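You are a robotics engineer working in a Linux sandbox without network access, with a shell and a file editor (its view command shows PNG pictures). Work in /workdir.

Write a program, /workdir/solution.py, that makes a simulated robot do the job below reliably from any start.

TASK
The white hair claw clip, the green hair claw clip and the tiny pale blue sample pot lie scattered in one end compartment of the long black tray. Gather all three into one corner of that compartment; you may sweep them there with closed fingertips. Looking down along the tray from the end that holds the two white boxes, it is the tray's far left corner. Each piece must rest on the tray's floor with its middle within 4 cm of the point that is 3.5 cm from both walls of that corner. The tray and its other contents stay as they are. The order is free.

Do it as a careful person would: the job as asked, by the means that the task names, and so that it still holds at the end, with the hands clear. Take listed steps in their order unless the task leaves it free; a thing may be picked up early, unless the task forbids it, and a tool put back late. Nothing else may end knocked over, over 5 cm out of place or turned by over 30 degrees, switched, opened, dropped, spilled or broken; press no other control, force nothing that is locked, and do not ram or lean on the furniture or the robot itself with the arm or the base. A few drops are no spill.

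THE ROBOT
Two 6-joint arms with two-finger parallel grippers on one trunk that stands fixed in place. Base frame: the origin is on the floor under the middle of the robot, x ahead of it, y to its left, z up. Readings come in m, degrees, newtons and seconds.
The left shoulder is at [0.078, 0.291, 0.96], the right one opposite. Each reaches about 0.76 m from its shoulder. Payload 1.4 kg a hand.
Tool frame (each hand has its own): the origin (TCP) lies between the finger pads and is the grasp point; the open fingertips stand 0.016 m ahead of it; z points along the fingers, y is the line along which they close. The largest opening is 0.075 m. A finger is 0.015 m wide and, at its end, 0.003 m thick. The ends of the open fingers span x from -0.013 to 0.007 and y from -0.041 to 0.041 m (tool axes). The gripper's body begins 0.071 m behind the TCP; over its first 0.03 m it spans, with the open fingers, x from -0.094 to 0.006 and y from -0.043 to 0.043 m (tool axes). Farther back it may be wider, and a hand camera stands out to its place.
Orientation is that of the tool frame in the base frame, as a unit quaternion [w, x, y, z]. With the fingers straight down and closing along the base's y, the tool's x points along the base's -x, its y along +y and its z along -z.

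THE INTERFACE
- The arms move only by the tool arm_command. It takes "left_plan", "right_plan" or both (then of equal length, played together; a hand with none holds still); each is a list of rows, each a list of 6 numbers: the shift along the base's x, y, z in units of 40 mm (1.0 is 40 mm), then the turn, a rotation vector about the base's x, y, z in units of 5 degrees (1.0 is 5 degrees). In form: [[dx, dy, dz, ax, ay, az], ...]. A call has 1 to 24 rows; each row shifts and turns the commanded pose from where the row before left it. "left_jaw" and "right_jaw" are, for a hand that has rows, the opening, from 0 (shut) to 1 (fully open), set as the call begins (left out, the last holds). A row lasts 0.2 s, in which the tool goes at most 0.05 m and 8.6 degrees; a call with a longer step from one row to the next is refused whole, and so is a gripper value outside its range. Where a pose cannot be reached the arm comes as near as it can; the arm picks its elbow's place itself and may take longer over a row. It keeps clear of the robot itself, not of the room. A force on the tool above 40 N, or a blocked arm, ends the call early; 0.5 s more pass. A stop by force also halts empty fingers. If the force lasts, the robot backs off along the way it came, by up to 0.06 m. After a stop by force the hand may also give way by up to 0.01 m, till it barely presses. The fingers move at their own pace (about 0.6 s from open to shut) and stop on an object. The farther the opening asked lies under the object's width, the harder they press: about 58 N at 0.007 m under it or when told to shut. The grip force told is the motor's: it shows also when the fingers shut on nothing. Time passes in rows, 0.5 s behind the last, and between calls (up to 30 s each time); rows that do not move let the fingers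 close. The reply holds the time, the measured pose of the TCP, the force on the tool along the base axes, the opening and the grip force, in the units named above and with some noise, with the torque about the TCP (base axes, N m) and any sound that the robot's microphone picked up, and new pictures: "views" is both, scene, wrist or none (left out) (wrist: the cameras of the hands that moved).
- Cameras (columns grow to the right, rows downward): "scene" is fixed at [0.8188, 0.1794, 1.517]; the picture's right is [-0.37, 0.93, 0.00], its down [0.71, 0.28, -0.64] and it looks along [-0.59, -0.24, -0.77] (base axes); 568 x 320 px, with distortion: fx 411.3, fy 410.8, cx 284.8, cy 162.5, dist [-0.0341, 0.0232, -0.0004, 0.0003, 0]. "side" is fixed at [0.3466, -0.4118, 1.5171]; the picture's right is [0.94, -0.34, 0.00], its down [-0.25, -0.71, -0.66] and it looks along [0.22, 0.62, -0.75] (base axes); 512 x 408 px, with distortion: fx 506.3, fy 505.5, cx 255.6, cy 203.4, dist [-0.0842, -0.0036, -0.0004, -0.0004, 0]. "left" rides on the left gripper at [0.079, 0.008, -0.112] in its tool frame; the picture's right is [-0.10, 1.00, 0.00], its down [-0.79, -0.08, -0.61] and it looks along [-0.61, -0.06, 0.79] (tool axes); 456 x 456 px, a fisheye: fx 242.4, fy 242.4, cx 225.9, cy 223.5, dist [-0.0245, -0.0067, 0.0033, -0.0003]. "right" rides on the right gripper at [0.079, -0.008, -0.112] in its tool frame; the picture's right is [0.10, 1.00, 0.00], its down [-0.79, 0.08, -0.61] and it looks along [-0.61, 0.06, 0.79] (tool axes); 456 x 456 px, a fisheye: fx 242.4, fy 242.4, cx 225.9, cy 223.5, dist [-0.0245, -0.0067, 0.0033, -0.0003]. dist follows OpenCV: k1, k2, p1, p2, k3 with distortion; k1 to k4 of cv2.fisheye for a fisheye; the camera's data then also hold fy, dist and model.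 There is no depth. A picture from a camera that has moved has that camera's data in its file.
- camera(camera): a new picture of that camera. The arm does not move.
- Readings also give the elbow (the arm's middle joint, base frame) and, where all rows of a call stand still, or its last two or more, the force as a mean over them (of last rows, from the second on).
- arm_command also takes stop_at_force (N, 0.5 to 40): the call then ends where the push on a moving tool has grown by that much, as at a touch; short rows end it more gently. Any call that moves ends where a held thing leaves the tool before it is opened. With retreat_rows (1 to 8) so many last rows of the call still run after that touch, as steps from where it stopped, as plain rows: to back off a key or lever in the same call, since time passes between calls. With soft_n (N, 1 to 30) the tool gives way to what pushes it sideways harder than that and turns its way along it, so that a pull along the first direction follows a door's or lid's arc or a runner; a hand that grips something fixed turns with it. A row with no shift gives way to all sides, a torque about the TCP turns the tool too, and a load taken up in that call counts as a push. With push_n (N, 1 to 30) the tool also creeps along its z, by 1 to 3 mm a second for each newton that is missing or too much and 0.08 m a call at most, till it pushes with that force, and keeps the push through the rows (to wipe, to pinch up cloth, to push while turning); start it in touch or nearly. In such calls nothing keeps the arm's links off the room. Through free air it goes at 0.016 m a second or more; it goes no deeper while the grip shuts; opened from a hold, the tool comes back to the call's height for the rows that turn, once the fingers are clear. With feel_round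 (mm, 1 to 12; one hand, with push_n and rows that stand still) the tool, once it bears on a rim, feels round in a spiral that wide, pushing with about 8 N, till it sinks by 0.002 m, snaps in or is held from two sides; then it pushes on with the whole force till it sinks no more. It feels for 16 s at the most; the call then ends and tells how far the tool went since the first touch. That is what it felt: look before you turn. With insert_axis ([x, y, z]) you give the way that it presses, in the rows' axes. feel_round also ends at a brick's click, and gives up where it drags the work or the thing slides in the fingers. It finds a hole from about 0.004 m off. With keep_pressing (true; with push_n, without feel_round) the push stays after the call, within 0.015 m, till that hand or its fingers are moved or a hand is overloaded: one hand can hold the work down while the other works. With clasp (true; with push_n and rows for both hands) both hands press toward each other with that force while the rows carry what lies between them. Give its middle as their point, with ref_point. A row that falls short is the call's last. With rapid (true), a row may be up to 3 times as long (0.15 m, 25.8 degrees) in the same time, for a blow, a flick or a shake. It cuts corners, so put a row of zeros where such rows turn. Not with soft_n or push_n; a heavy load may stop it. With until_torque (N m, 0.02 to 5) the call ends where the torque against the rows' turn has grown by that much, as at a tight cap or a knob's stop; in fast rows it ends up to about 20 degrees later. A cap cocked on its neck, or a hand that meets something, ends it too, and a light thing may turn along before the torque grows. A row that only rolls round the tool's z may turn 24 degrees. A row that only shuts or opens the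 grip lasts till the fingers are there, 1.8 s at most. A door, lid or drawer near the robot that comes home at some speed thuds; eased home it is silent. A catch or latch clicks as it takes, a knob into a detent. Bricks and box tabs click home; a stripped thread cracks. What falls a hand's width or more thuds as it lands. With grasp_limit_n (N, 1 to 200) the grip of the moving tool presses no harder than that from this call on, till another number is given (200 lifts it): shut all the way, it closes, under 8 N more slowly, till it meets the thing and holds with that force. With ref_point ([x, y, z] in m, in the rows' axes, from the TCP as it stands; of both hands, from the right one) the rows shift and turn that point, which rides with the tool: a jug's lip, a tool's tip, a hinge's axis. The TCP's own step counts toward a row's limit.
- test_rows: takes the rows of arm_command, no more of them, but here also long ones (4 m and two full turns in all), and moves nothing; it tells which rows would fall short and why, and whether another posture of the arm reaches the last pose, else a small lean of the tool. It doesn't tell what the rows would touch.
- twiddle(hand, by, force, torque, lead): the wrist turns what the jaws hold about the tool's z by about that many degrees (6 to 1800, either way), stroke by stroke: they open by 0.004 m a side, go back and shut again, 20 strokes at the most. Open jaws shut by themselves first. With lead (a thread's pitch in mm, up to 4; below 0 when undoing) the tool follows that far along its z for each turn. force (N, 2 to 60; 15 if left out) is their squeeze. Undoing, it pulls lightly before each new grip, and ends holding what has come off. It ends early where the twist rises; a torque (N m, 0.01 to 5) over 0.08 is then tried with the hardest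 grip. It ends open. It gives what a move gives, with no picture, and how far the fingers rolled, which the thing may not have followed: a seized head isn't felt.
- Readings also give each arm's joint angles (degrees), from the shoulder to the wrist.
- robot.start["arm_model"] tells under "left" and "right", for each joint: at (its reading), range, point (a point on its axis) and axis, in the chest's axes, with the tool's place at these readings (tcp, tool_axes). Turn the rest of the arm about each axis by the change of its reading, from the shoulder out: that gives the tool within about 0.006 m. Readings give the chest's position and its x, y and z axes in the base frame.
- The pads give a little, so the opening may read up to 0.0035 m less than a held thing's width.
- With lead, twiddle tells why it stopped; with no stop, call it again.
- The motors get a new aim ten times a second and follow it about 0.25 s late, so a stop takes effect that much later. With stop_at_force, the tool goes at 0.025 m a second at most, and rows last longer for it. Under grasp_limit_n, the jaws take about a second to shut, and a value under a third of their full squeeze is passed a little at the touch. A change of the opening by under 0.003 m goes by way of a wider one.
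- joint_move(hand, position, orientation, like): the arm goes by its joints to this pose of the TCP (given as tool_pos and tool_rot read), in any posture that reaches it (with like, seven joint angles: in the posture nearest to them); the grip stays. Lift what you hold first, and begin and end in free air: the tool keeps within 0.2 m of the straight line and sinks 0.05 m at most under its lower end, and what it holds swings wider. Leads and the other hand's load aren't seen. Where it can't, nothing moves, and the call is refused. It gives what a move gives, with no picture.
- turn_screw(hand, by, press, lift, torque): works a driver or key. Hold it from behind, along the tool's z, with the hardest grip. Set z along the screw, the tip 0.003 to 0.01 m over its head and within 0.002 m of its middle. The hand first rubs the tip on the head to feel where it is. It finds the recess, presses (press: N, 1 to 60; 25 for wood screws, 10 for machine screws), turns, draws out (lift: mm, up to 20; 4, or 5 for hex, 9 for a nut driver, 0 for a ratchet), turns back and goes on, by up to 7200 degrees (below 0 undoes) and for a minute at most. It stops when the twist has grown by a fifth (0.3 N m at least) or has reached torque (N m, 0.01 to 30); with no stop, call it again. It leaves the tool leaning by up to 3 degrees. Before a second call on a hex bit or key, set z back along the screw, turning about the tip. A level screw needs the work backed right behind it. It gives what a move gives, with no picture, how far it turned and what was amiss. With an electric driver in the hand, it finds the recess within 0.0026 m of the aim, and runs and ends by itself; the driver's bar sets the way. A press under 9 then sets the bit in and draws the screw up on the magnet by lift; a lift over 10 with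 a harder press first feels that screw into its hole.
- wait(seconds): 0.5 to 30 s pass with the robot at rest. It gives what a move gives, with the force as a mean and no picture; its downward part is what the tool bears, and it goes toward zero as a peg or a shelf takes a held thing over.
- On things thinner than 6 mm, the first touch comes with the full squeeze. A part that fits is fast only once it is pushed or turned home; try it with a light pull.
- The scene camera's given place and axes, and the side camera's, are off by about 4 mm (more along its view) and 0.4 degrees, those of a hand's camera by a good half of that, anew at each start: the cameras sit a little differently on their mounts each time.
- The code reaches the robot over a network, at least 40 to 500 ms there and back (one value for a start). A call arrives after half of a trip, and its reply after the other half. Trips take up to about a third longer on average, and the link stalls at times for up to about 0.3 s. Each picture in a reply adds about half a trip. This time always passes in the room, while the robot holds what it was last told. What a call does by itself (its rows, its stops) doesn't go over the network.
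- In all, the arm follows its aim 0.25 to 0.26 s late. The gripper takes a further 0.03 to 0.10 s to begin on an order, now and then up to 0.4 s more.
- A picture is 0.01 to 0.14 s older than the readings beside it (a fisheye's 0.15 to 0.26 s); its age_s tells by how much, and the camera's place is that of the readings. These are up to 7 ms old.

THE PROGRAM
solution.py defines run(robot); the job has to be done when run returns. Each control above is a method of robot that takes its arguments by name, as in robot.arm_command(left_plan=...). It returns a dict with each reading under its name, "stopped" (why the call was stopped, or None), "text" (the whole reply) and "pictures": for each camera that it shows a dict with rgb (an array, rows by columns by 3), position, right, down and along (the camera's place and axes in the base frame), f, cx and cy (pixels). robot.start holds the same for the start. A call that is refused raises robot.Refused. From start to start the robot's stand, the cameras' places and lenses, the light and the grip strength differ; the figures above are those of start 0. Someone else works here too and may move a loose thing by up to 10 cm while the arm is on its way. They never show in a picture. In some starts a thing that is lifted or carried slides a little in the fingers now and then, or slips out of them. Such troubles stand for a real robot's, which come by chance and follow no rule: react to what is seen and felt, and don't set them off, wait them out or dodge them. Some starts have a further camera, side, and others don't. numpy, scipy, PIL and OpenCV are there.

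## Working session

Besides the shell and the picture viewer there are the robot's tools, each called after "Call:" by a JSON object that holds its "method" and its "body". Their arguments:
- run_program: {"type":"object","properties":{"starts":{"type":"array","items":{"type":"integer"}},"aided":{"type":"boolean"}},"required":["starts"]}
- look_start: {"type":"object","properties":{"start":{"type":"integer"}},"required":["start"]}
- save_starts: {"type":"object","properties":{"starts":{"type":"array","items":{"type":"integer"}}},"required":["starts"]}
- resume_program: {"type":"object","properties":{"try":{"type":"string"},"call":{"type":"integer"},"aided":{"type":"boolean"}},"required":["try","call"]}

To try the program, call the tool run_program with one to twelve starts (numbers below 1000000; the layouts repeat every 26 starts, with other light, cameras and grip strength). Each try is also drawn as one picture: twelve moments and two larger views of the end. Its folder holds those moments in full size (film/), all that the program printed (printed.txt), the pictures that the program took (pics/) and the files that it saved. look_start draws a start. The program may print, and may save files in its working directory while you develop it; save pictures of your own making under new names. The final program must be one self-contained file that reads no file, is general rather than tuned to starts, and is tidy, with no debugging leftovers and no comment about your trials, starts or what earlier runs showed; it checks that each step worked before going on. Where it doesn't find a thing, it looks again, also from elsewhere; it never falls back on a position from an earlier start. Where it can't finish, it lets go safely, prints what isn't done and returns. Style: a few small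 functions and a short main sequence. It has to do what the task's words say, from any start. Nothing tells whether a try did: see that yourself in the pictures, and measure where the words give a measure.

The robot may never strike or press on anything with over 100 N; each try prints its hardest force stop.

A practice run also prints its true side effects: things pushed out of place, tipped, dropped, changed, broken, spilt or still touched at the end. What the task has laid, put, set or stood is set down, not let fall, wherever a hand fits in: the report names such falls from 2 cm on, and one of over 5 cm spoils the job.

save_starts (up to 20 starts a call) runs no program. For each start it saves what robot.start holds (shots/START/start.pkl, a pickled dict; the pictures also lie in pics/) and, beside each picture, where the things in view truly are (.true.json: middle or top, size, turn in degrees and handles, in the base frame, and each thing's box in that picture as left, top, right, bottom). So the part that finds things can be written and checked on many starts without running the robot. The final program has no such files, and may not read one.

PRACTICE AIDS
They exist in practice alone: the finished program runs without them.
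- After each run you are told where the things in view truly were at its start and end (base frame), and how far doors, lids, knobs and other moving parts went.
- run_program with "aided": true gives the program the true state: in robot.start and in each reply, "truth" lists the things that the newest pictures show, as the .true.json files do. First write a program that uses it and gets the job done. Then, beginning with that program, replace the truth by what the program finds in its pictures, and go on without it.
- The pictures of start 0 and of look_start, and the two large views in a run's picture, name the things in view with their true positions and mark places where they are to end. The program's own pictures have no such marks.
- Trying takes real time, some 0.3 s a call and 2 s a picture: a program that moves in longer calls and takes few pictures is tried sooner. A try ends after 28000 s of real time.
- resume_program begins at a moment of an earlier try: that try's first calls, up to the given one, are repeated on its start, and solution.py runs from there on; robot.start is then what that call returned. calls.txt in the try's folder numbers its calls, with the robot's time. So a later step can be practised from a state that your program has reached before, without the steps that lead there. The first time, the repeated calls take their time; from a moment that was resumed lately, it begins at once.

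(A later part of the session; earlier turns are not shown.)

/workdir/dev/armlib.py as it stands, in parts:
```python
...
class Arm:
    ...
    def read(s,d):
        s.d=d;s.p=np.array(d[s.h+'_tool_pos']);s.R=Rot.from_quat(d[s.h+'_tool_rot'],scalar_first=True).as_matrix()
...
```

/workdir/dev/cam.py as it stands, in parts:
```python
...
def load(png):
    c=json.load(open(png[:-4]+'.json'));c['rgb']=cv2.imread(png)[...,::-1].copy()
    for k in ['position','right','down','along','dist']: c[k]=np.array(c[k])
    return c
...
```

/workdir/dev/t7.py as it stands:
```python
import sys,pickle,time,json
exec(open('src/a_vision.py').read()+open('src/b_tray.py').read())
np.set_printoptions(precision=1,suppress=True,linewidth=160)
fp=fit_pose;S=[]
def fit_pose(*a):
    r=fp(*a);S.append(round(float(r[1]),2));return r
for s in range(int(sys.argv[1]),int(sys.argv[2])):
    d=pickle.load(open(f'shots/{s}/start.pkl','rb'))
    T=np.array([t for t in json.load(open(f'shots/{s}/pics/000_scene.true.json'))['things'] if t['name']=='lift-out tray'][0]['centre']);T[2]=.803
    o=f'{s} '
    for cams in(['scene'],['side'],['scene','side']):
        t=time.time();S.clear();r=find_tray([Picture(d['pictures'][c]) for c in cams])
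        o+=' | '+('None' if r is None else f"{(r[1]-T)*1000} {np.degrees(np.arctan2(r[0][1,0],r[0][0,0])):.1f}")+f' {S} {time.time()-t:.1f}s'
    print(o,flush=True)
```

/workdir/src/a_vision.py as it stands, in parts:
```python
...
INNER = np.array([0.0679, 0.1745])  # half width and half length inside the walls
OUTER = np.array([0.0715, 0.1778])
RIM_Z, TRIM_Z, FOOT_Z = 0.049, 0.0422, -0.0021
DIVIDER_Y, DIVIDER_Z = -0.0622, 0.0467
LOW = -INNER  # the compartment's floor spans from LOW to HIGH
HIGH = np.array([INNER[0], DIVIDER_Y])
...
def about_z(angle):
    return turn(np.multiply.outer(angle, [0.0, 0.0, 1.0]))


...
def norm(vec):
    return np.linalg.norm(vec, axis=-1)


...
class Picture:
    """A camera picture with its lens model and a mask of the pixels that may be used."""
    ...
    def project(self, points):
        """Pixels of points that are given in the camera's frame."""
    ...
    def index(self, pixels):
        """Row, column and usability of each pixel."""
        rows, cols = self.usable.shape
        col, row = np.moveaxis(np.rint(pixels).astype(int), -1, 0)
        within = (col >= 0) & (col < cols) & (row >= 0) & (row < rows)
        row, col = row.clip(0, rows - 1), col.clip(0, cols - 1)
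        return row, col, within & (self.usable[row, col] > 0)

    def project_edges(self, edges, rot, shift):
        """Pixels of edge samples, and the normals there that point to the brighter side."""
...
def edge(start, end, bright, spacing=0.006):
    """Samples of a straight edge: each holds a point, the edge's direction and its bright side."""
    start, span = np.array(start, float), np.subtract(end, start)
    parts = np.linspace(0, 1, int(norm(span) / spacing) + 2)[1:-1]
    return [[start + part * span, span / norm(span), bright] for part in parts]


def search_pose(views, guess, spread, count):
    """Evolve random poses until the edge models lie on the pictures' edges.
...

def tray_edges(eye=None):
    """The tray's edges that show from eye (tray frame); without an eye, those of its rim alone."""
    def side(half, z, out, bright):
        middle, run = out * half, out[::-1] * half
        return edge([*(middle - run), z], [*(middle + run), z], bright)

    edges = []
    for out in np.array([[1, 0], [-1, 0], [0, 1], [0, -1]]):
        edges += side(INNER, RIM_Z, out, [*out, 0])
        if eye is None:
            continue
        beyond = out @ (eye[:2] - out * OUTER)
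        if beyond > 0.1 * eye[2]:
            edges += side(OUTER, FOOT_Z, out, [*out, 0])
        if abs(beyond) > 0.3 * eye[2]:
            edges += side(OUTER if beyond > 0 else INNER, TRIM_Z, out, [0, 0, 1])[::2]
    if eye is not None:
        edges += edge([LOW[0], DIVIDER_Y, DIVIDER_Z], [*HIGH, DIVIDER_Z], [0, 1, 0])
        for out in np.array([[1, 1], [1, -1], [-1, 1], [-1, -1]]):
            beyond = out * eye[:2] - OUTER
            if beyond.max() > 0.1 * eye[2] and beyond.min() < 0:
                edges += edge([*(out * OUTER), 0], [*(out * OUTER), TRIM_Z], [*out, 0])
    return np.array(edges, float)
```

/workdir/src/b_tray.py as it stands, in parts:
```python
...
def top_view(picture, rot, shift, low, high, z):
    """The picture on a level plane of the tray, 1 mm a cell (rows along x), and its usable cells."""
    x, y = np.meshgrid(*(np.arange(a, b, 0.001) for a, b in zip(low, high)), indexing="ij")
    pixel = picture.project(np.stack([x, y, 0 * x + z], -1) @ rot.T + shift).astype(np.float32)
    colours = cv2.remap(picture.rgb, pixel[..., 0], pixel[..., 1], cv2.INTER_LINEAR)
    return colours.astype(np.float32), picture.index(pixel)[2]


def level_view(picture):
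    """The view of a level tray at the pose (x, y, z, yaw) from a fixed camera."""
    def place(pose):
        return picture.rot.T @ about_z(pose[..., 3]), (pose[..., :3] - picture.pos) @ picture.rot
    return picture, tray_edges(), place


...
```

View /workdir/pics/z.png

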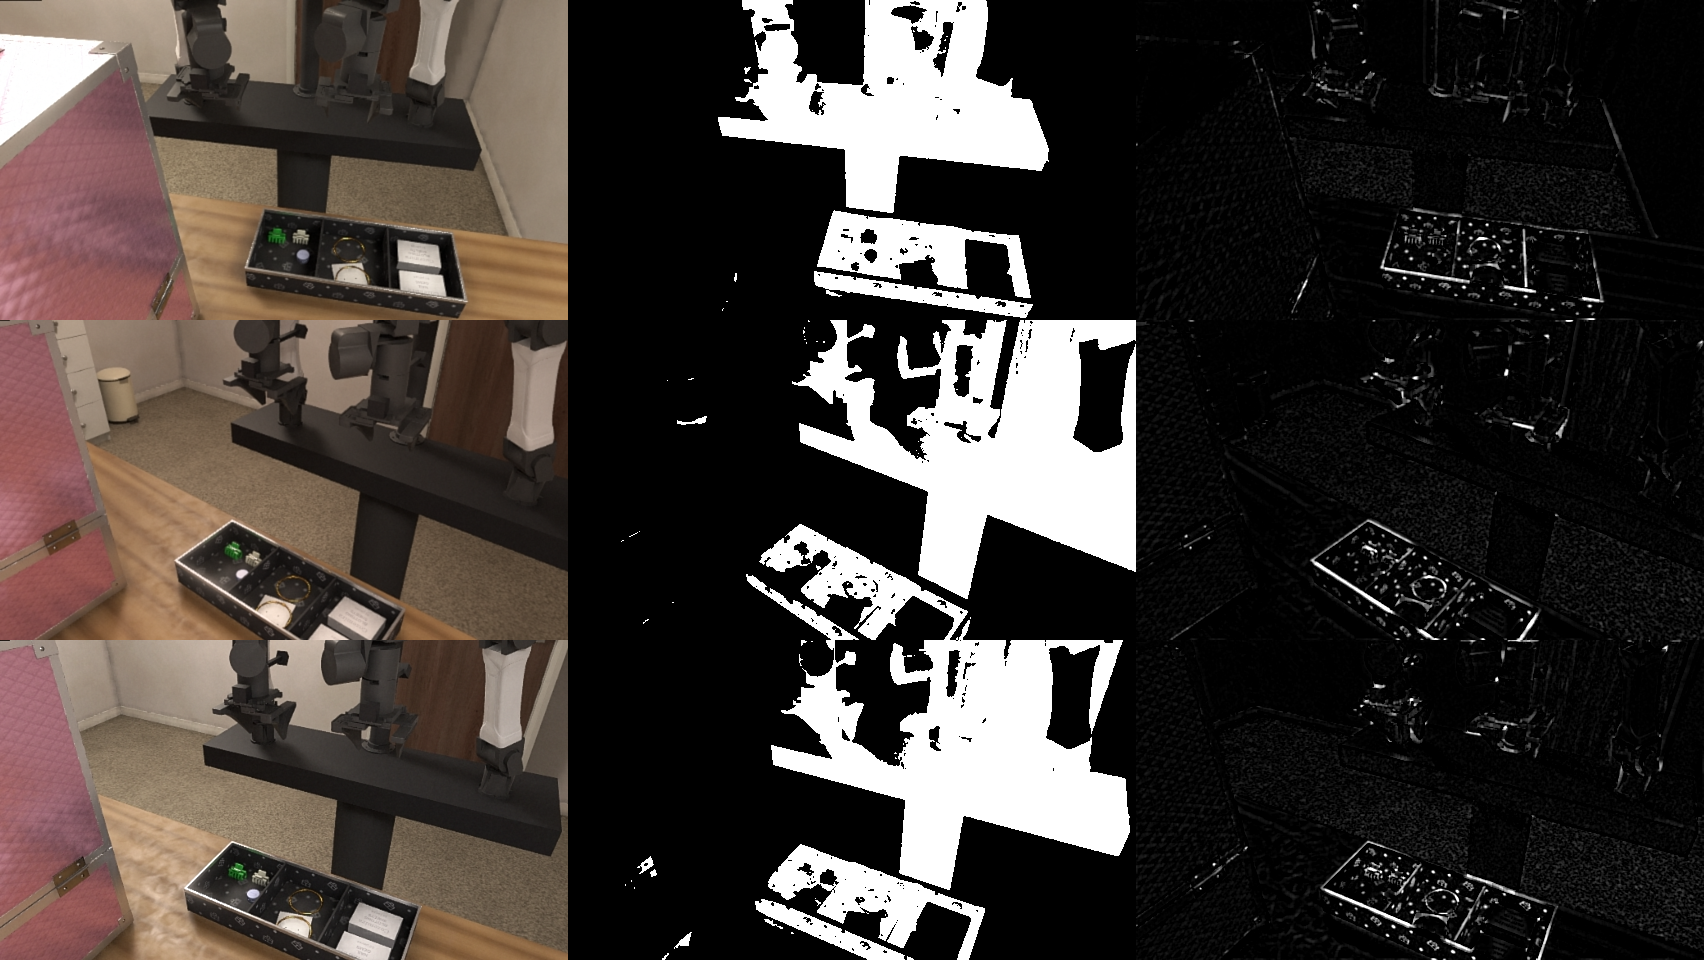

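```bash
cd /workdir; python3 - <<'E'
s=open('src/b_tray.py').read()
a=s.index('def level_view');
s=s[:a]+'''def level_view(picture, near=None):
    """The view of a level tray at the pose (x, y, z, yaw); with a pose near it, of its walls too."""
    def place(pose):
        return picture.rot.T @ about_z(pose[..., 3]), (pose[..., :3] - picture.pos) @ picture.rot

    eye = None if near is None else about_z(near[3]).T @ (picture.pos - near[:3])
    return picture, tray_edges(eye, fine=False), place


def speckled_patches(pictures, count=4):
    """Rough tray poses within the arms' reach: patches of its size with bright specks on black."""
    grid = np.meshgrid(np.arange(0.25, 0.85, 0.02), np.arange(-0.5, 0.5, 0.02), np.arange(0.7, 0.95, 0.05),
                       np.arange(0, np.pi, np.pi / 12))
    poses = np.stack(grid, -1).reshape(-1, 4)
    rim, _, outward = np.swapaxes(tray_edges()[::5], 0, 1)
    points = np.vstack([rim - 0.02 * outward, rim + 0.04 * outward]) - [0, 0, RIM_Z / 2]
    score = 0
    for picture, _, place in map(level_view, pictures):
        ground = cv2.morphologyEx(picture.grey, cv2.MORPH_OPEN, np.ones((5, 5)))
        specks = (picture.grey > 1.3 * ground + 5) & (ground < 0.45 * np.percentile(picture.grey, 75))
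        speckled = np.minimum(5 * cv2.blur(np.float32(specks), (13, 13)), 1)
        rot, shift = place(poses)
        row, col, seen = picture.index(picture.project(points @ np.swapaxes(rot, 1, 2) + shift[:, None]))
        inner, outer = np.split(np.where(seen, speckled[row, col], 0.4), 2, axis=1)
        score = score + inner.mean(1) - outer.mean(1)
    for _ in range(count):
        best = poses[score.argmax()]
        score[norm(poses[:, :3] - best[:3]) < 0.05] = -np.inf
        yield best


def brightness(pictures, pose, low, high):
    """How white a part of the tray looks."""
    cells = [top_view(picture, *place(pose), low, high, 0.02) for picture, _, place in map(level_view, pictures)]
    return np.concatenate([[0]] + [colours.min(axis=2)[seen] for colours, seen in cells]).mean()


def find_tray(pictures):
    """The tray's rotation and position in the base frame, or None where no picture shows it."""
    spread = np.array([0.03, 0.03, 0.04, 0.15])
    trials = []
    for guess in speckled_patches(pictures):
        pose = search_pose([level_view(picture, guess) for picture in pictures], guess, spread, 2000)
        trials.append([fit_pose([level_view(picture, pose)], pose, spread / 4, 300) for picture in pictures])
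        if max(share for _, share in trials[-1]) > 0.8:
            break
    poses = [pose for pose, share in max(trials, key=lambda fits: sum(s for _, s in fits)) if share > 0.6]
    if not poses:
        return None
    pose = np.mean(poses, axis=0)
    if brightness(pictures, pose, LOW, HIGH) > brightness(pictures, pose, -HIGH, -LOW):
        pose[3] += np.pi
    return about_z(pose[3]), pose[:3]


'''
open('src/b_tray.py','w').write(s)
s=open('src/a_vision.py').read()
a=s.index('def tray_edges')
s=s[:a]+'''def tray_edges(eye=None, fine=True):
    """The tray's rim and, given an eye (tray frame), the other edges that show from there."""
    def side(half, z, out, bright):
        middle, run = out * half, out[::-1] * half
        return edge([*(middle - run), z], [*(middle + run), z], bright)

    walls = np.array([[1, 0], [0, 1], [-1, 0], [0, -1]])
    edges = [sample for out in walls for sample in side(INNER, RIM_Z, out, [*out, 0])]
    if eye is None:
        return np.array(edges, float)
    for out, corner in zip(walls, walls + np.roll(walls, 1, axis=0)):
        slant = out @ (eye[:2] - out * OUTER) / eye[2]
        if slant > 0.1:
            edges += side(OUTER, FOOT_Z, out, [*out, 0])
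        if fine and abs(slant) > 0.3:
            edges += side(OUTER if slant > 0 else INNER, TRIM_Z, out, [0, 0, 1])[::2]
        slants = (corner * eye[:2] - OUTER) / eye[2]
        if slants.max() > 0.1 and slants.min() < 0:
            edges += edge([*(corner * OUTER), 0], [*(corner * OUTER), TRIM_Z], [*corner, 0])
    if fine:
        edges += edge([LOW[0], DIVIDER_Y, DIVIDER_Z], [*HIGH, DIVIDER_Z], [0, 1, 0])
    return np.array(edges, float)


'''
open('src/a_vision.py','w').write(s)
E
export OMP_NUM_THREADS=1; python3 dev/t7.py 0 20 > /tmp/a.txt & python3 dev/t7.py 20 40 > /tmp/b.txt; wait; cat /tmp/a.txt /tmp/b.txt | python3 -c "
import sys,re
for l in sys.stdin:
    bad='None' in l
    for part in l.split('|')[1:]:
        m=re.findall(r'\[([^\]]*)\]',part)
        if 'None' not in part:
            e=[float(x) for x in m[0].split()];sc=[float(x) for x in m[1].split(',')];yaw=float(part.split(']')[1].split()[0])
            bad|=max(map(abs,e))>14 or max(sc)<0.8 or abs(yaw)>1.5
    if bad: print(l,end='')
"
```

```text
6  | [-1.7 -5.4 -7.2] -0.1 [0.83] 2.2s | [-0.8  3.3 -3.4] 179.8 [0.69, 0.42, 0.69, 0.68] 5.6s | [-2.  -2.  -4.2] -0.1 [0.83, 0.68] 4.4s
7  | None [0.52, 0.44, 0.5, 0.43] 5.3s | [-0.6 -1.8 -1.3] 0.1 [0.91] 2.3s | [ 1.9 -1.3 -3.1] 0.2 [0.8, 0.89] 4.2s
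10  | [2.8 0.2 1.7] -0.1 [0.77, 0.41, 0.28, 0.61] 5.4s | [ 2.2  0.2 -3.3] 0.1 [0.9] 2.3s | [ 2.5  0.2 -0.8] -0.0 [0.77, 0.9] 4.4s
14  | [-4.5  4.1 -9.3] -0.3 [0.89] 2.2s | [-3.8 -7.2 -6.3] -0.2 [0.76, 0.76, 0.76, 0.76] 4.7s | [-4.1 -1.6 -7.7] -0.2 [0.89, 0.76] 4.6s
20  | [-3.2  4.2 -2.2] -0.2 [0.87] 2.8s | [-0.2 -3.8  2.2] 0.2 [0.7, 0.71, 0.71, 0.71] 6.4s | [-1.7  0.2  0. ] 0.0 [0.87, 0.71] 4.5s
29  | [ 0.7  2.1 -5.9] -0.1 [0.87] 2.0s | [-1.  -0.7 -1.5] 0.0 [0.7, 0.7, 0.7, 0.7] 5.3s | [-0.1  0.7 -3.7] -0.1 [0.87, 0.7] 4.9s
30  | None [0.52, 0.53, 0.0, 0.0] 5.3s | [ 2.2  9.  -2. ] -0.3 [0.78, 0.78, 0.75, 0.79] 6.3s | [ 0.3  3.6 -1.4] -0.3 [0.75, 0.76, 0.75, 0.77, 0.75, 0.77, 0.75, 0.76] 10.8s
32  | None [0.32, 0.42, 0.33, 0.42] 4.8s | [-1.3  0.3 -0.4] 179.9 [0.69, 0.69, 0.69, 0.69] 4.8s | [-2.7 -0.7 -1.1] -0.3 [0.89, 0.69] 4.5s
```

```bash
cd /workdir; cat > /tmp/t.py <<'E'
import pickle
exec(open('src/a_vision.py').read()+open('src/b_tray.py').read())
rows=[]
for s,c in [(7,'scene'),(30,'scene'),(32,'scene')]:
    d=pickle.load(open(f'shots/{s}/start.pkl','rb'));picture=Picture(d['pictures'][c])
    ground = cv2.morphologyEx(picture.grey, cv2.MORPH_OPEN, np.ones((5, 5)))
    specks = (picture.grey > 1.3 * ground + 5) & (ground < 0.45 * np.percentile(picture.grey, 75))
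    speckled = np.minimum(5 * cv2.blur(np.float32(specks), (13, 13)), 1)
    im=picture.rgb[...,::-1].copy()
    for g,col in zip(speckled_patches([picture]),[(0,0,255),(0,255,255),(0,255,0),(255,0,0)]):
        print(s,g);_,E,pl=level_view(picture)
        for u in picture.project_edges(E,*pl(g))[0]: cv2.circle(im,tuple(u.astype(int)),0,col,-1)
    rows.append(np.hstack([im,np.dstack([speckled*255]*3)]).astype(np.uint8))
cv2.imwrite('pics/z.png',np.vstack(rows))
E
python3 /tmp/t.py
```

```text
7 [3.90000000e-01 4.44089210e-16 7.00000000e-01 5.23598776e-01]
7 [0.51       0.06       0.75       1.30899694]
7 [4.50000000e-01 4.44089210e-16 7.50000000e-01 5.23598776e-01]
7 [0.57       0.08       0.8        1.30899694]
30 [0.39       0.08       0.7        0.52359878]
30 [0.61       0.16       0.8        1.57079633]
30 [ 0.57       -0.5         0.9         2.35619449]
30 [ 0.61       -0.5         0.85        2.35619449]
32 [0.33       0.04       0.7        0.78539816]
32 [ 0.43 -0.1   0.7   0.  ]
32 [0.51      0.02      0.7       2.0943951]
32 [ 0.51 -0.08  0.75  0.  ]
```

View /workdir/pics/z.png

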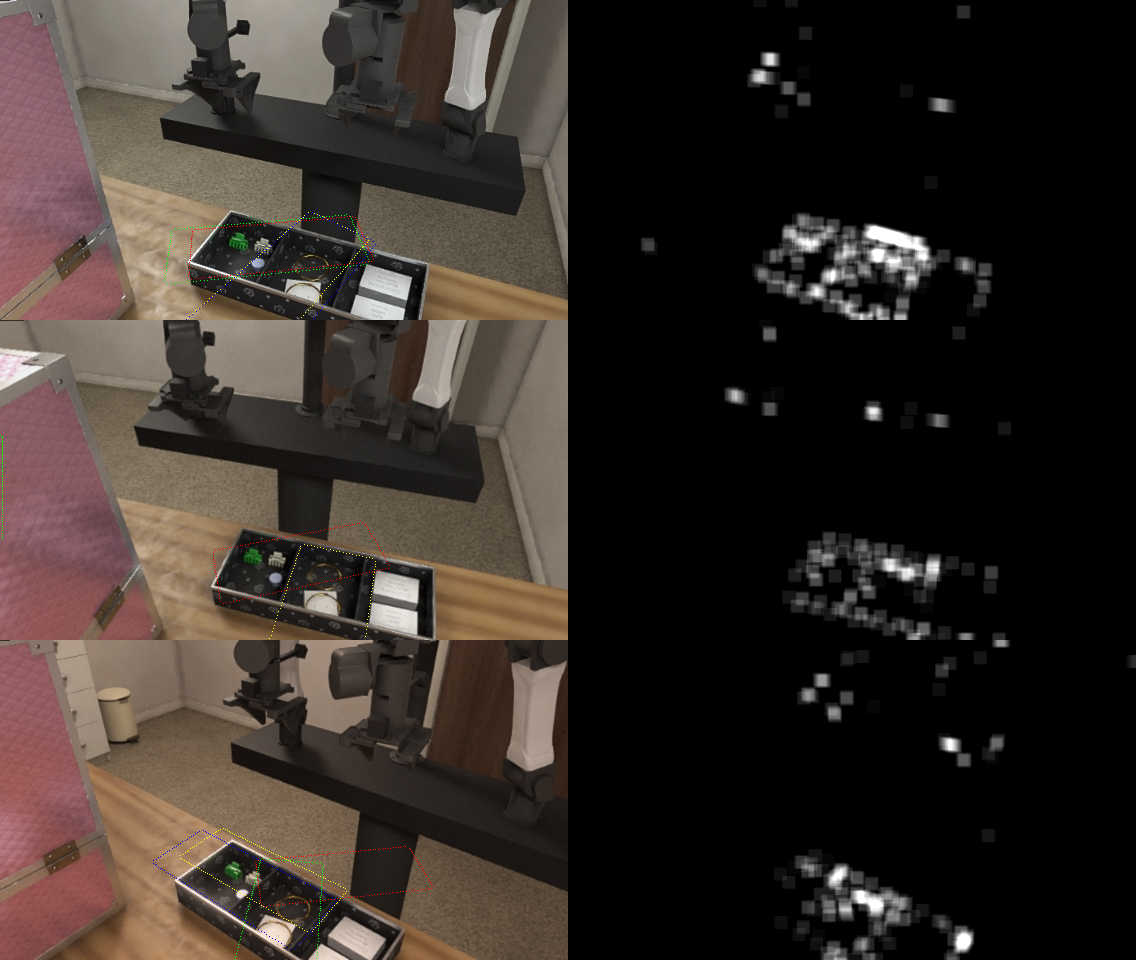

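```bash
cd /workdir && ls -la . src dev runs && cat src/a_vision.py && cat src/b_tray.py
```

```text
.:
total 36
drwxr-xr-x  8 agent agent 4096 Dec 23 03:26 .
drwxr-xr-x 22 root  root  4096 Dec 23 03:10 ..
drwxr-xr-x  2 agent agent 4096 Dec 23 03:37 dev
drwxr-xr-x  2 agent agent 4096 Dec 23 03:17 pics
drwxr-xr-x  6 agent agent 4096 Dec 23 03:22 runs
drwxr-xr-x 42 agent agent 4096 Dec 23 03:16 shots
-rw-r--r--  1 agent agent 3388 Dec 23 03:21 solution.py
drwxr-xr-x  2 agent agent 4096 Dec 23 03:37 src
drwxr-xr-x  3 agent agent 4096 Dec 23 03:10 start0

dev:
total 386488
drwxr-xr-x 2 agent agent      4096 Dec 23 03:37 .
drwxr-xr-x 8 agent agent      4096 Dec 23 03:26 ..
-rw-r--r-- 1 agent agent 197832373 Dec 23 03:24 V.pkl
-rw-r--r-- 1 agent agent 197832450 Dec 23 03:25 V2.pkl
-rw-r--r-- 1 agent agent      9947 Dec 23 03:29 X.pkl
-rw-r--r-- 1 agent agent      2578 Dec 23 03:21 armlib.py
-rw-r--r-- 1 agent agent       956 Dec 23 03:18 cam.py
-rw-r--r-- 1 agent agent       381 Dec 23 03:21 dry.py
-rw-r--r-- 1 agent agent       810 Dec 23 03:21 exp2.py
-rw-r--r-- 1 agent agent      1447 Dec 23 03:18 finger.py
-rw-r--r-- 1 agent agent      2030 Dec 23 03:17 kin.py
-rw-r--r-- 1 agent agent       563 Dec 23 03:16 mont.py
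-rw-r--r-- 1 agent agent      4665 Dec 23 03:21 rim.py
-rw-r--r-- 1 agent agent      4799 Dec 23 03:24 rim2.py
-rw-r--r-- 1 agent agent       755 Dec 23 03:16 summ.py
-rw-r--r-- 1 agent agent       794 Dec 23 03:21 t1.py
-rw-r--r-- 1 agent agent       525 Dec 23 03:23 t2.py
-rw-r--r-- 1 agent agent      1062 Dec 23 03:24 t3.py
-rw-r--r-- 1 agent agent      1651 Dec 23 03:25 t4.py
-rw-r--r-- 1 agent agent      1309 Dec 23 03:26 t5.py
-rw-r--r-- 1 agent agent      3359 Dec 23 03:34 t6.py
-rw-r--r-- 1 agent agent       815 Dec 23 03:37 t7.py

runs:
total 24
drwxr-xr-x 6 agent agent 4096 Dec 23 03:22 .
drwxr-xr-x 8 agent agent 4096 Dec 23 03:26 ..
drwxr-xr-x 4 agent agent 4096 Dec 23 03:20 003_start1
drwxr-xr-x 4 agent agent 4096 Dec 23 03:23 004_start0
drwxr-xr-x 4 agent agent 4096 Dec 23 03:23 004_start2
drwxr-xr-x 4 agent agent 4096 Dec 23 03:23 004_start3

src:
total 28
drwxr-xr-x 2 agent agent 4096 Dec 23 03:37 .
drwxr-xr-x 8 agent agent 4096 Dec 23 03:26 ..
-rw-r--r-- 1 agent agent 9162 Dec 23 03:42 a_vision.py
-rw-r--r-- 1 agent agent 4135 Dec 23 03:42 b_tray.py
"""Sweep the two hair clips and the sample pot into the far left corner of the black tray.

Tray frame: the origin is the middle of the tray's floor, y points to the end with the white
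boxes and z up, so the goal corner is at (+x, -y). Lengths are in metres, angles in radians.
"""
import itertools

import cv2
import numpy as np
from scipy import ndimage
from scipy.optimize import least_squares
from scipy.spatial.transform import Rotation

INNER = np.array([0.0679, 0.1745])  # half width and half length inside the walls
OUTER = np.array([0.0715, 0.1778])
RIM_Z, TRIM_Z, FOOT_Z = 0.049, 0.0422, -0.0021
DIVIDER_Y, DIVIDER_Z = -0.0622, 0.0467
LOW = -INNER  # the compartment's floor spans from LOW to HIGH
HIGH = np.array([INNER[0], DIVIDER_Y])
CORNER = np.array([INNER[0], -INNER[1]])
GOAL = CORNER + [-0.035, 0.035]

TIP = np.array([0.0, 0.0, 0.016])  # the fingers' end in the tool frame
RNG = np.random.default_rng(0)


def turn(rotvec):
    rotvec = np.asarray(rotvec, float)
    return Rotation.from_rotvec(rotvec.reshape(-1, 3)).as_matrix().reshape(rotvec.shape + (3,))


def about_z(angle):
    return turn(np.multiply.outer(angle, [0.0, 0.0, 1.0]))


def apply(rot, vec):
    return (rot @ np.asarray(vec)[..., None])[..., 0]


def norm(vec):
    return np.linalg.norm(vec, axis=-1)


# ---------------------------------------------------------------- fitting edge models to pictures

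class Picture:
    """A camera picture with its lens model and a mask of the pixels that may be used."""

    def __init__(self, data):
        self.data = data
        self.rgb = np.asarray(data["rgb"], np.uint8)
        self.rot = np.array([data["right"], data["down"], data["along"]], float).T
        self.pos = np.array(data["position"], float)
        self.grey = cv2.GaussianBlur(self.rgb.mean(axis=2, dtype=np.float32), (0, 0), 0.6)
        self.usable = np.ones(self.grey.shape, np.uint8)

    def project(self, points):
        """Pixels of points that are given in the camera's frame."""
        lens = self.data
        k = np.r_[lens.get("dist", []), np.zeros(5)]
        x, y, z = np.moveaxis(points, -1, 0)
        if lens.get("model") == "fisheye":
            r = np.hypot(x, y) + 1e-12
            angle = np.arctan2(r, z)
            scale = angle * np.polyval([k[3], k[2], k[1], k[0], 1], angle ** 2) / r
            u, v = x * scale, y * scale
        else:
            x, y = x / np.maximum(z, 1e-3), y / np.maximum(z, 1e-3)
            r2 = np.minimum(x * x + y * y, 1.5)
            scale = np.polyval([k[4], k[1], k[0], 1], r2)
            u = x * scale + 2 * k[2] * x * y + k[3] * (r2 + 2 * x * x)
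            v = y * scale + 2 * k[3] * x * y + k[2] * (r2 + 2 * y * y)
        return np.stack([lens["f"] * u + lens["cx"], lens.get("fy", lens["f"]) * v + lens["cy"]], -1)

    def index(self, pixels):
        """Row, column and usability of each pixel."""
        rows, cols = self.usable.shape
        col, row = np.moveaxis(np.rint(pixels).astype(int), -1, 0)
        within = (col >= 0) & (col < cols) & (row >= 0) & (row < rows)
        row, col = row.clip(0, rows - 1), col.clip(0, cols - 1)
        return row, col, within & (self.usable[row, col] > 0)

    def project_edges(self, edges, rot, shift):
        """Pixels of edge samples, and the normals there that point to the brighter side."""
        point, along, bright = (edges[:, i] @ np.swapaxes(rot, -1, -2) for i in range(3))
        point = point + shift[..., None, :]
        pixel = self.project(point)
        normal = (self.project(point + 0.001 * along) - pixel)[..., ::-1] * [1, -1]
        side = np.sign((normal * (self.project(point + 0.001 * bright) - pixel)).sum(-1))
        return pixel, normal * (side / (norm(normal) + 1e-9))[..., None]

    def edge_strength(self, bins=16):
        """For each direction, a map of how clearly the picture brightens that way (0 to 1)."""
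        gy, gx = np.gradient(cv2.GaussianBlur(self.grey, (0, 0), 0.8))
        slope, angle = np.hypot(gx, gy), np.arctan2(gy, gx)
        level = 0.1 * np.percentile(self.grey, 75)
        strength = slope / (slope + level)
        return [strength * np.clip(6 * np.cos(angle - 2 * np.pi * i / bins) - 4.8, 0, 1)
                for i in range(bins)]

    def nearest_edges(self, pixel, normal, reach):
        """The steepest brightening within reach along each normal, and whether there is one."""
        steps = np.arange(-reach - 0.5, reach + 0.6, 0.5)
        line = pixel[:, None] + steps[:, None] * normal[:, None]
        tangent = (normal[:, ::-1] * [1, -1])[:, None]
        profile = np.mean([ndimage.map_coordinates(self.grey, (line + d * tangent).T[::-1], mode="nearest").T
                           for d in (-1.5, 0, 1.5)], axis=0)
        slope = profile[:, 2:] - profile[:, :-2]
        best = slope.argmax(1)
        peak = best.clip(1, slope.shape[1] - 2)
        a, b, c = (slope[np.arange(len(peak)), peak + d] for d in (-1, 0, 1))
        found = (best == peak) & (b > 2.5) & self.index(pixel)[2]
        offset = steps[peak + 1] + found * 0.25 * (a - c) / np.minimum(a - 2 * b + c, -1e-6)
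        return pixel + offset[:, None] * normal, found


def edge(start, end, bright, spacing=0.006):
    """Samples of a straight edge: each holds a point, the edge's direction and its bright side."""
    start, span = np.array(start, float), np.subtract(end, start)
    parts = np.linspace(0, 1, int(norm(span) / spacing) + 2)[1:-1]
    return [[start + part * span, span / norm(span), bright] for part in parts]


def search_pose(views, guess, spread, count):
    """Evolve random poses until the edge models lie on the pictures' edges.

    A view is (picture, edges, place), where place(pose) maps the model to the camera's frame.
    """
    poses = guess + RNG.normal(size=(count, len(guess))) * spread
    poses[0] = guess
    strengths = [picture.edge_strength() for picture, _, _ in views]
    for blur in (9, 7, 5, 4, 3, 2, 2, 1, 1):
        score = -0.002 * (((poses - guess) / spread) ** 2).sum(1)
        for (picture, edges, place), strength in zip(views, strengths):
            disc = cv2.getStructuringElement(cv2.MORPH_ELLIPSE, (2 * blur - 1,) * 2)
            maps = np.array([cv2.GaussianBlur(cv2.dilate(m, disc), (0, 0), 0.6 * blur) for m in strength])
            pixel, normal = picture.project_edges(edges[::3], *place(poses))
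            row, col, seen = picture.index(pixel)
            way = np.rint(np.arctan2(normal[..., 1], normal[..., 0]) / (2 * np.pi) * len(maps)).astype(int)
            score += np.where(seen, maps[way % len(maps), row, col], 0.3).mean(1) / len(views)
        best = poses[np.argsort(-score)[:40]]
        a, b, c = best[RNG.integers(len(best), size=(3, 500))]
        poses = np.vstack([best, guess, a + RNG.uniform(0, 0.8, (len(a), 1)) * (b - c)])
    return best[0]


def refine_pose(views, pose, guess, spread):
    """Least-squares fit to the nearest edges; also gives the share of edge samples that match."""
    def distances(pose):
        return np.concatenate([((picture.project_edges(edges, *place(pose))[0] - hit) * normal).sum(1)[found]
                               for (picture, edges, place), (normal, hit, found) in zip(views, matches)])

    def residuals(pose):
        d = distances(pose) / 0.5
        return np.r_[np.sign(d) * np.sqrt(np.log1p(d * d)), (pose - guess) / spread]

    for reach in (3, 2, 2):
        matches, seen = [], 0
        for picture, edges, place in views:
            pixel, normal = picture.project_edges(edges, *place(pose))
            matches.append((normal, *picture.nearest_edges(pixel, normal, reach)))
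            seen += picture.index(pixel)[2].sum()
        pose = least_squares(residuals, pose, x_scale=spread, max_nfev=30).x
    return pose, (abs(distances(pose)) < 1).sum() / max(seen, 60)


def fit_pose(views, guess, spread, count=1500):
    guess, spread = np.asarray(guess, float), np.asarray(spread, float)
    return refine_pose(views, search_pose(views, guess, spread, count), guess, spread)


def tray_edges(eye=None, fine=True):
    """The tray's rim and, given an eye (tray frame), the other edges that show from there."""
    def side(half, z, out, bright):
        middle, run = out * half, out[::-1] * half
        return edge([*(middle - run), z], [*(middle + run), z], bright)

    walls = np.array([[1, 0], [0, 1], [-1, 0], [0, -1]])
    edges = [sample for out in walls for sample in side(INNER, RIM_Z, out, [*out, 0])]
    if eye is None:
        return np.array(edges, float)
    for out, corner in zip(walls, walls + np.roll(walls, 1, axis=0)):
        slant = out @ (eye[:2] - out * OUTER) / eye[2]
        if slant > 0.1:
            edges += side(OUTER, FOOT_Z, out, [*out, 0])
        if fine and abs(slant) > 0.3:
            edges += side(OUTER if slant > 0 else INNER, TRIM_Z, out, [0, 0, 1])[::2]
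        slants = (corner * eye[:2] - OUTER) / eye[2]
        if slants.max() > 0.1 and slants.min() < 0:
            edges += edge([*(corner * OUTER), 0], [*(corner * OUTER), TRIM_Z], [*corner, 0])
    if fine:
        edges += edge([LOW[0], DIVIDER_Y, DIVIDER_Z], [*HIGH, DIVIDER_Z], [0, 1, 0])
    return np.array(edges, float)


def finger_edges(side, opening):
    """The outline of the open fingers and of their slider as the hand's camera sees it."""
    outline = [((8.3, 1.0, 14.5), (8.3, 5.3, -9.0), 1), ((8.2, 5.1, -11.0), (10.0, 17.1, -45.0), 1),
               ((9.9, 20.2, -50.0), (9.9, 20.2, -61.0), 1), ((-12.0, 0.0, 10.0), (-42.3, 0.0, -37.0), -1)]
    edges = []
    for sign, (start, end, outward) in itertools.product((-1, 1), outline):
        ends = (np.array([start, end]) / 1000 + [0, opening / 2, 0]) * [1, sign, 1]
        edges += edge(*ends, [0, sign * outward, 0], 0.002)
    sign = 1 if side == "left" else -1
    edges += edge([0.0084, sign * 0.006, -0.064], [0.0084, sign * 0.025, -0.064], [0, 0, 1], 0.002)
    return np.array(edges, float)


# ---------------------------------------------------------------- finding the tray and the pieces

def top_view(picture, rot, shift, low, high, z):
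    """The picture on a level plane of the tray, 1 mm a cell (rows along x), and its usable cells."""
    x, y = np.meshgrid(*(np.arange(a, b, 0.001) for a, b in zip(low, high)), indexing="ij")
    pixel = picture.project(np.stack([x, y, 0 * x + z], -1) @ rot.T + shift).astype(np.float32)
    colours = cv2.remap(picture.rgb, pixel[..., 0], pixel[..., 1], cv2.INTER_LINEAR)
    return colours.astype(np.float32), picture.index(pixel)[2]


def level_view(picture, near=None):
    """The view of a level tray at the pose (x, y, z, yaw); with a pose near it, of its walls too."""
    def place(pose):
        return picture.rot.T @ about_z(pose[..., 3]), (pose[..., :3] - picture.pos) @ picture.rot

    eye = None if near is None else about_z(near[3]).T @ (picture.pos - near[:3])
    return picture, tray_edges(eye, fine=False), place


def speckled_patches(pictures, count=4):
    """Rough tray poses within the arms' reach: patches of its size with bright specks on black."""
    grid = np.meshgrid(np.arange(0.25, 0.85, 0.02), np.arange(-0.5, 0.5, 0.02), np.arange(0.7, 0.95, 0.05),
                       np.arange(0, np.pi, np.pi / 12))
    poses = np.stack(grid, -1).reshape(-1, 4)
    rim, _, outward = np.swapaxes(tray_edges()[::5], 0, 1)
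    points = np.vstack([rim - 0.02 * outward, rim + 0.04 * outward]) - [0, 0, RIM_Z / 2]
    score = 0
    for picture, _, place in map(level_view, pictures):
        ground = cv2.morphologyEx(picture.grey, cv2.MORPH_OPEN, np.ones((5, 5)))
        specks = (picture.grey > 1.3 * ground + 5) & (ground < 0.45 * np.percentile(picture.grey, 75))
        speckled = np.minimum(5 * cv2.blur(np.float32(specks), (13, 13)), 1)
        rot, shift = place(poses)
        row, col, seen = picture.index(picture.project(points @ np.swapaxes(rot, 1, 2) + shift[:, None]))
        inner, outer = np.split(np.where(seen, speckled[row, col], 0.4), 2, axis=1)
        score = score + inner.mean(1) - outer.mean(1)
    for _ in range(count):
        best = poses[score.argmax()]
        score[norm(poses[:, :3] - best[:3]) < 0.05] = -np.inf
        yield best


def brightness(pictures, pose, low, high):
    """How white a part of the tray looks."""
    cells = [top_view(picture, *place(pose), low, high, 0.02) for picture, _, place in map(level_view, pictures)]
    return np.concatenate([[0]] + [colours.min(axis=2)[seen] for colours, seen in cells]).mean()


def find_tray(pictures):
    """The tray's rotation and position in the base frame, or None where no picture shows it."""
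    spread = np.array([0.03, 0.03, 0.04, 0.15])
    trials = []
    for guess in speckled_patches(pictures):
        pose = search_pose([level_view(picture, guess) for picture in pictures], guess, spread, 2000)
        trials.append([fit_pose([level_view(picture, pose)], pose, spread / 4, 300) for picture in pictures])
        if max(share for _, share in trials[-1]) > 0.8:
            break
    poses = [pose for pose, share in max(trials, key=lambda fits: sum(s for _, s in fits)) if share > 0.6]
    if not poses:
        return None
    pose = np.mean(poses, axis=0)
    if brightness(pictures, pose, LOW, HIGH) > brightness(pictures, pose, -HIGH, -LOW):
        pose[3] += np.pi
    return about_z(pose[3]), pose[:3]
```

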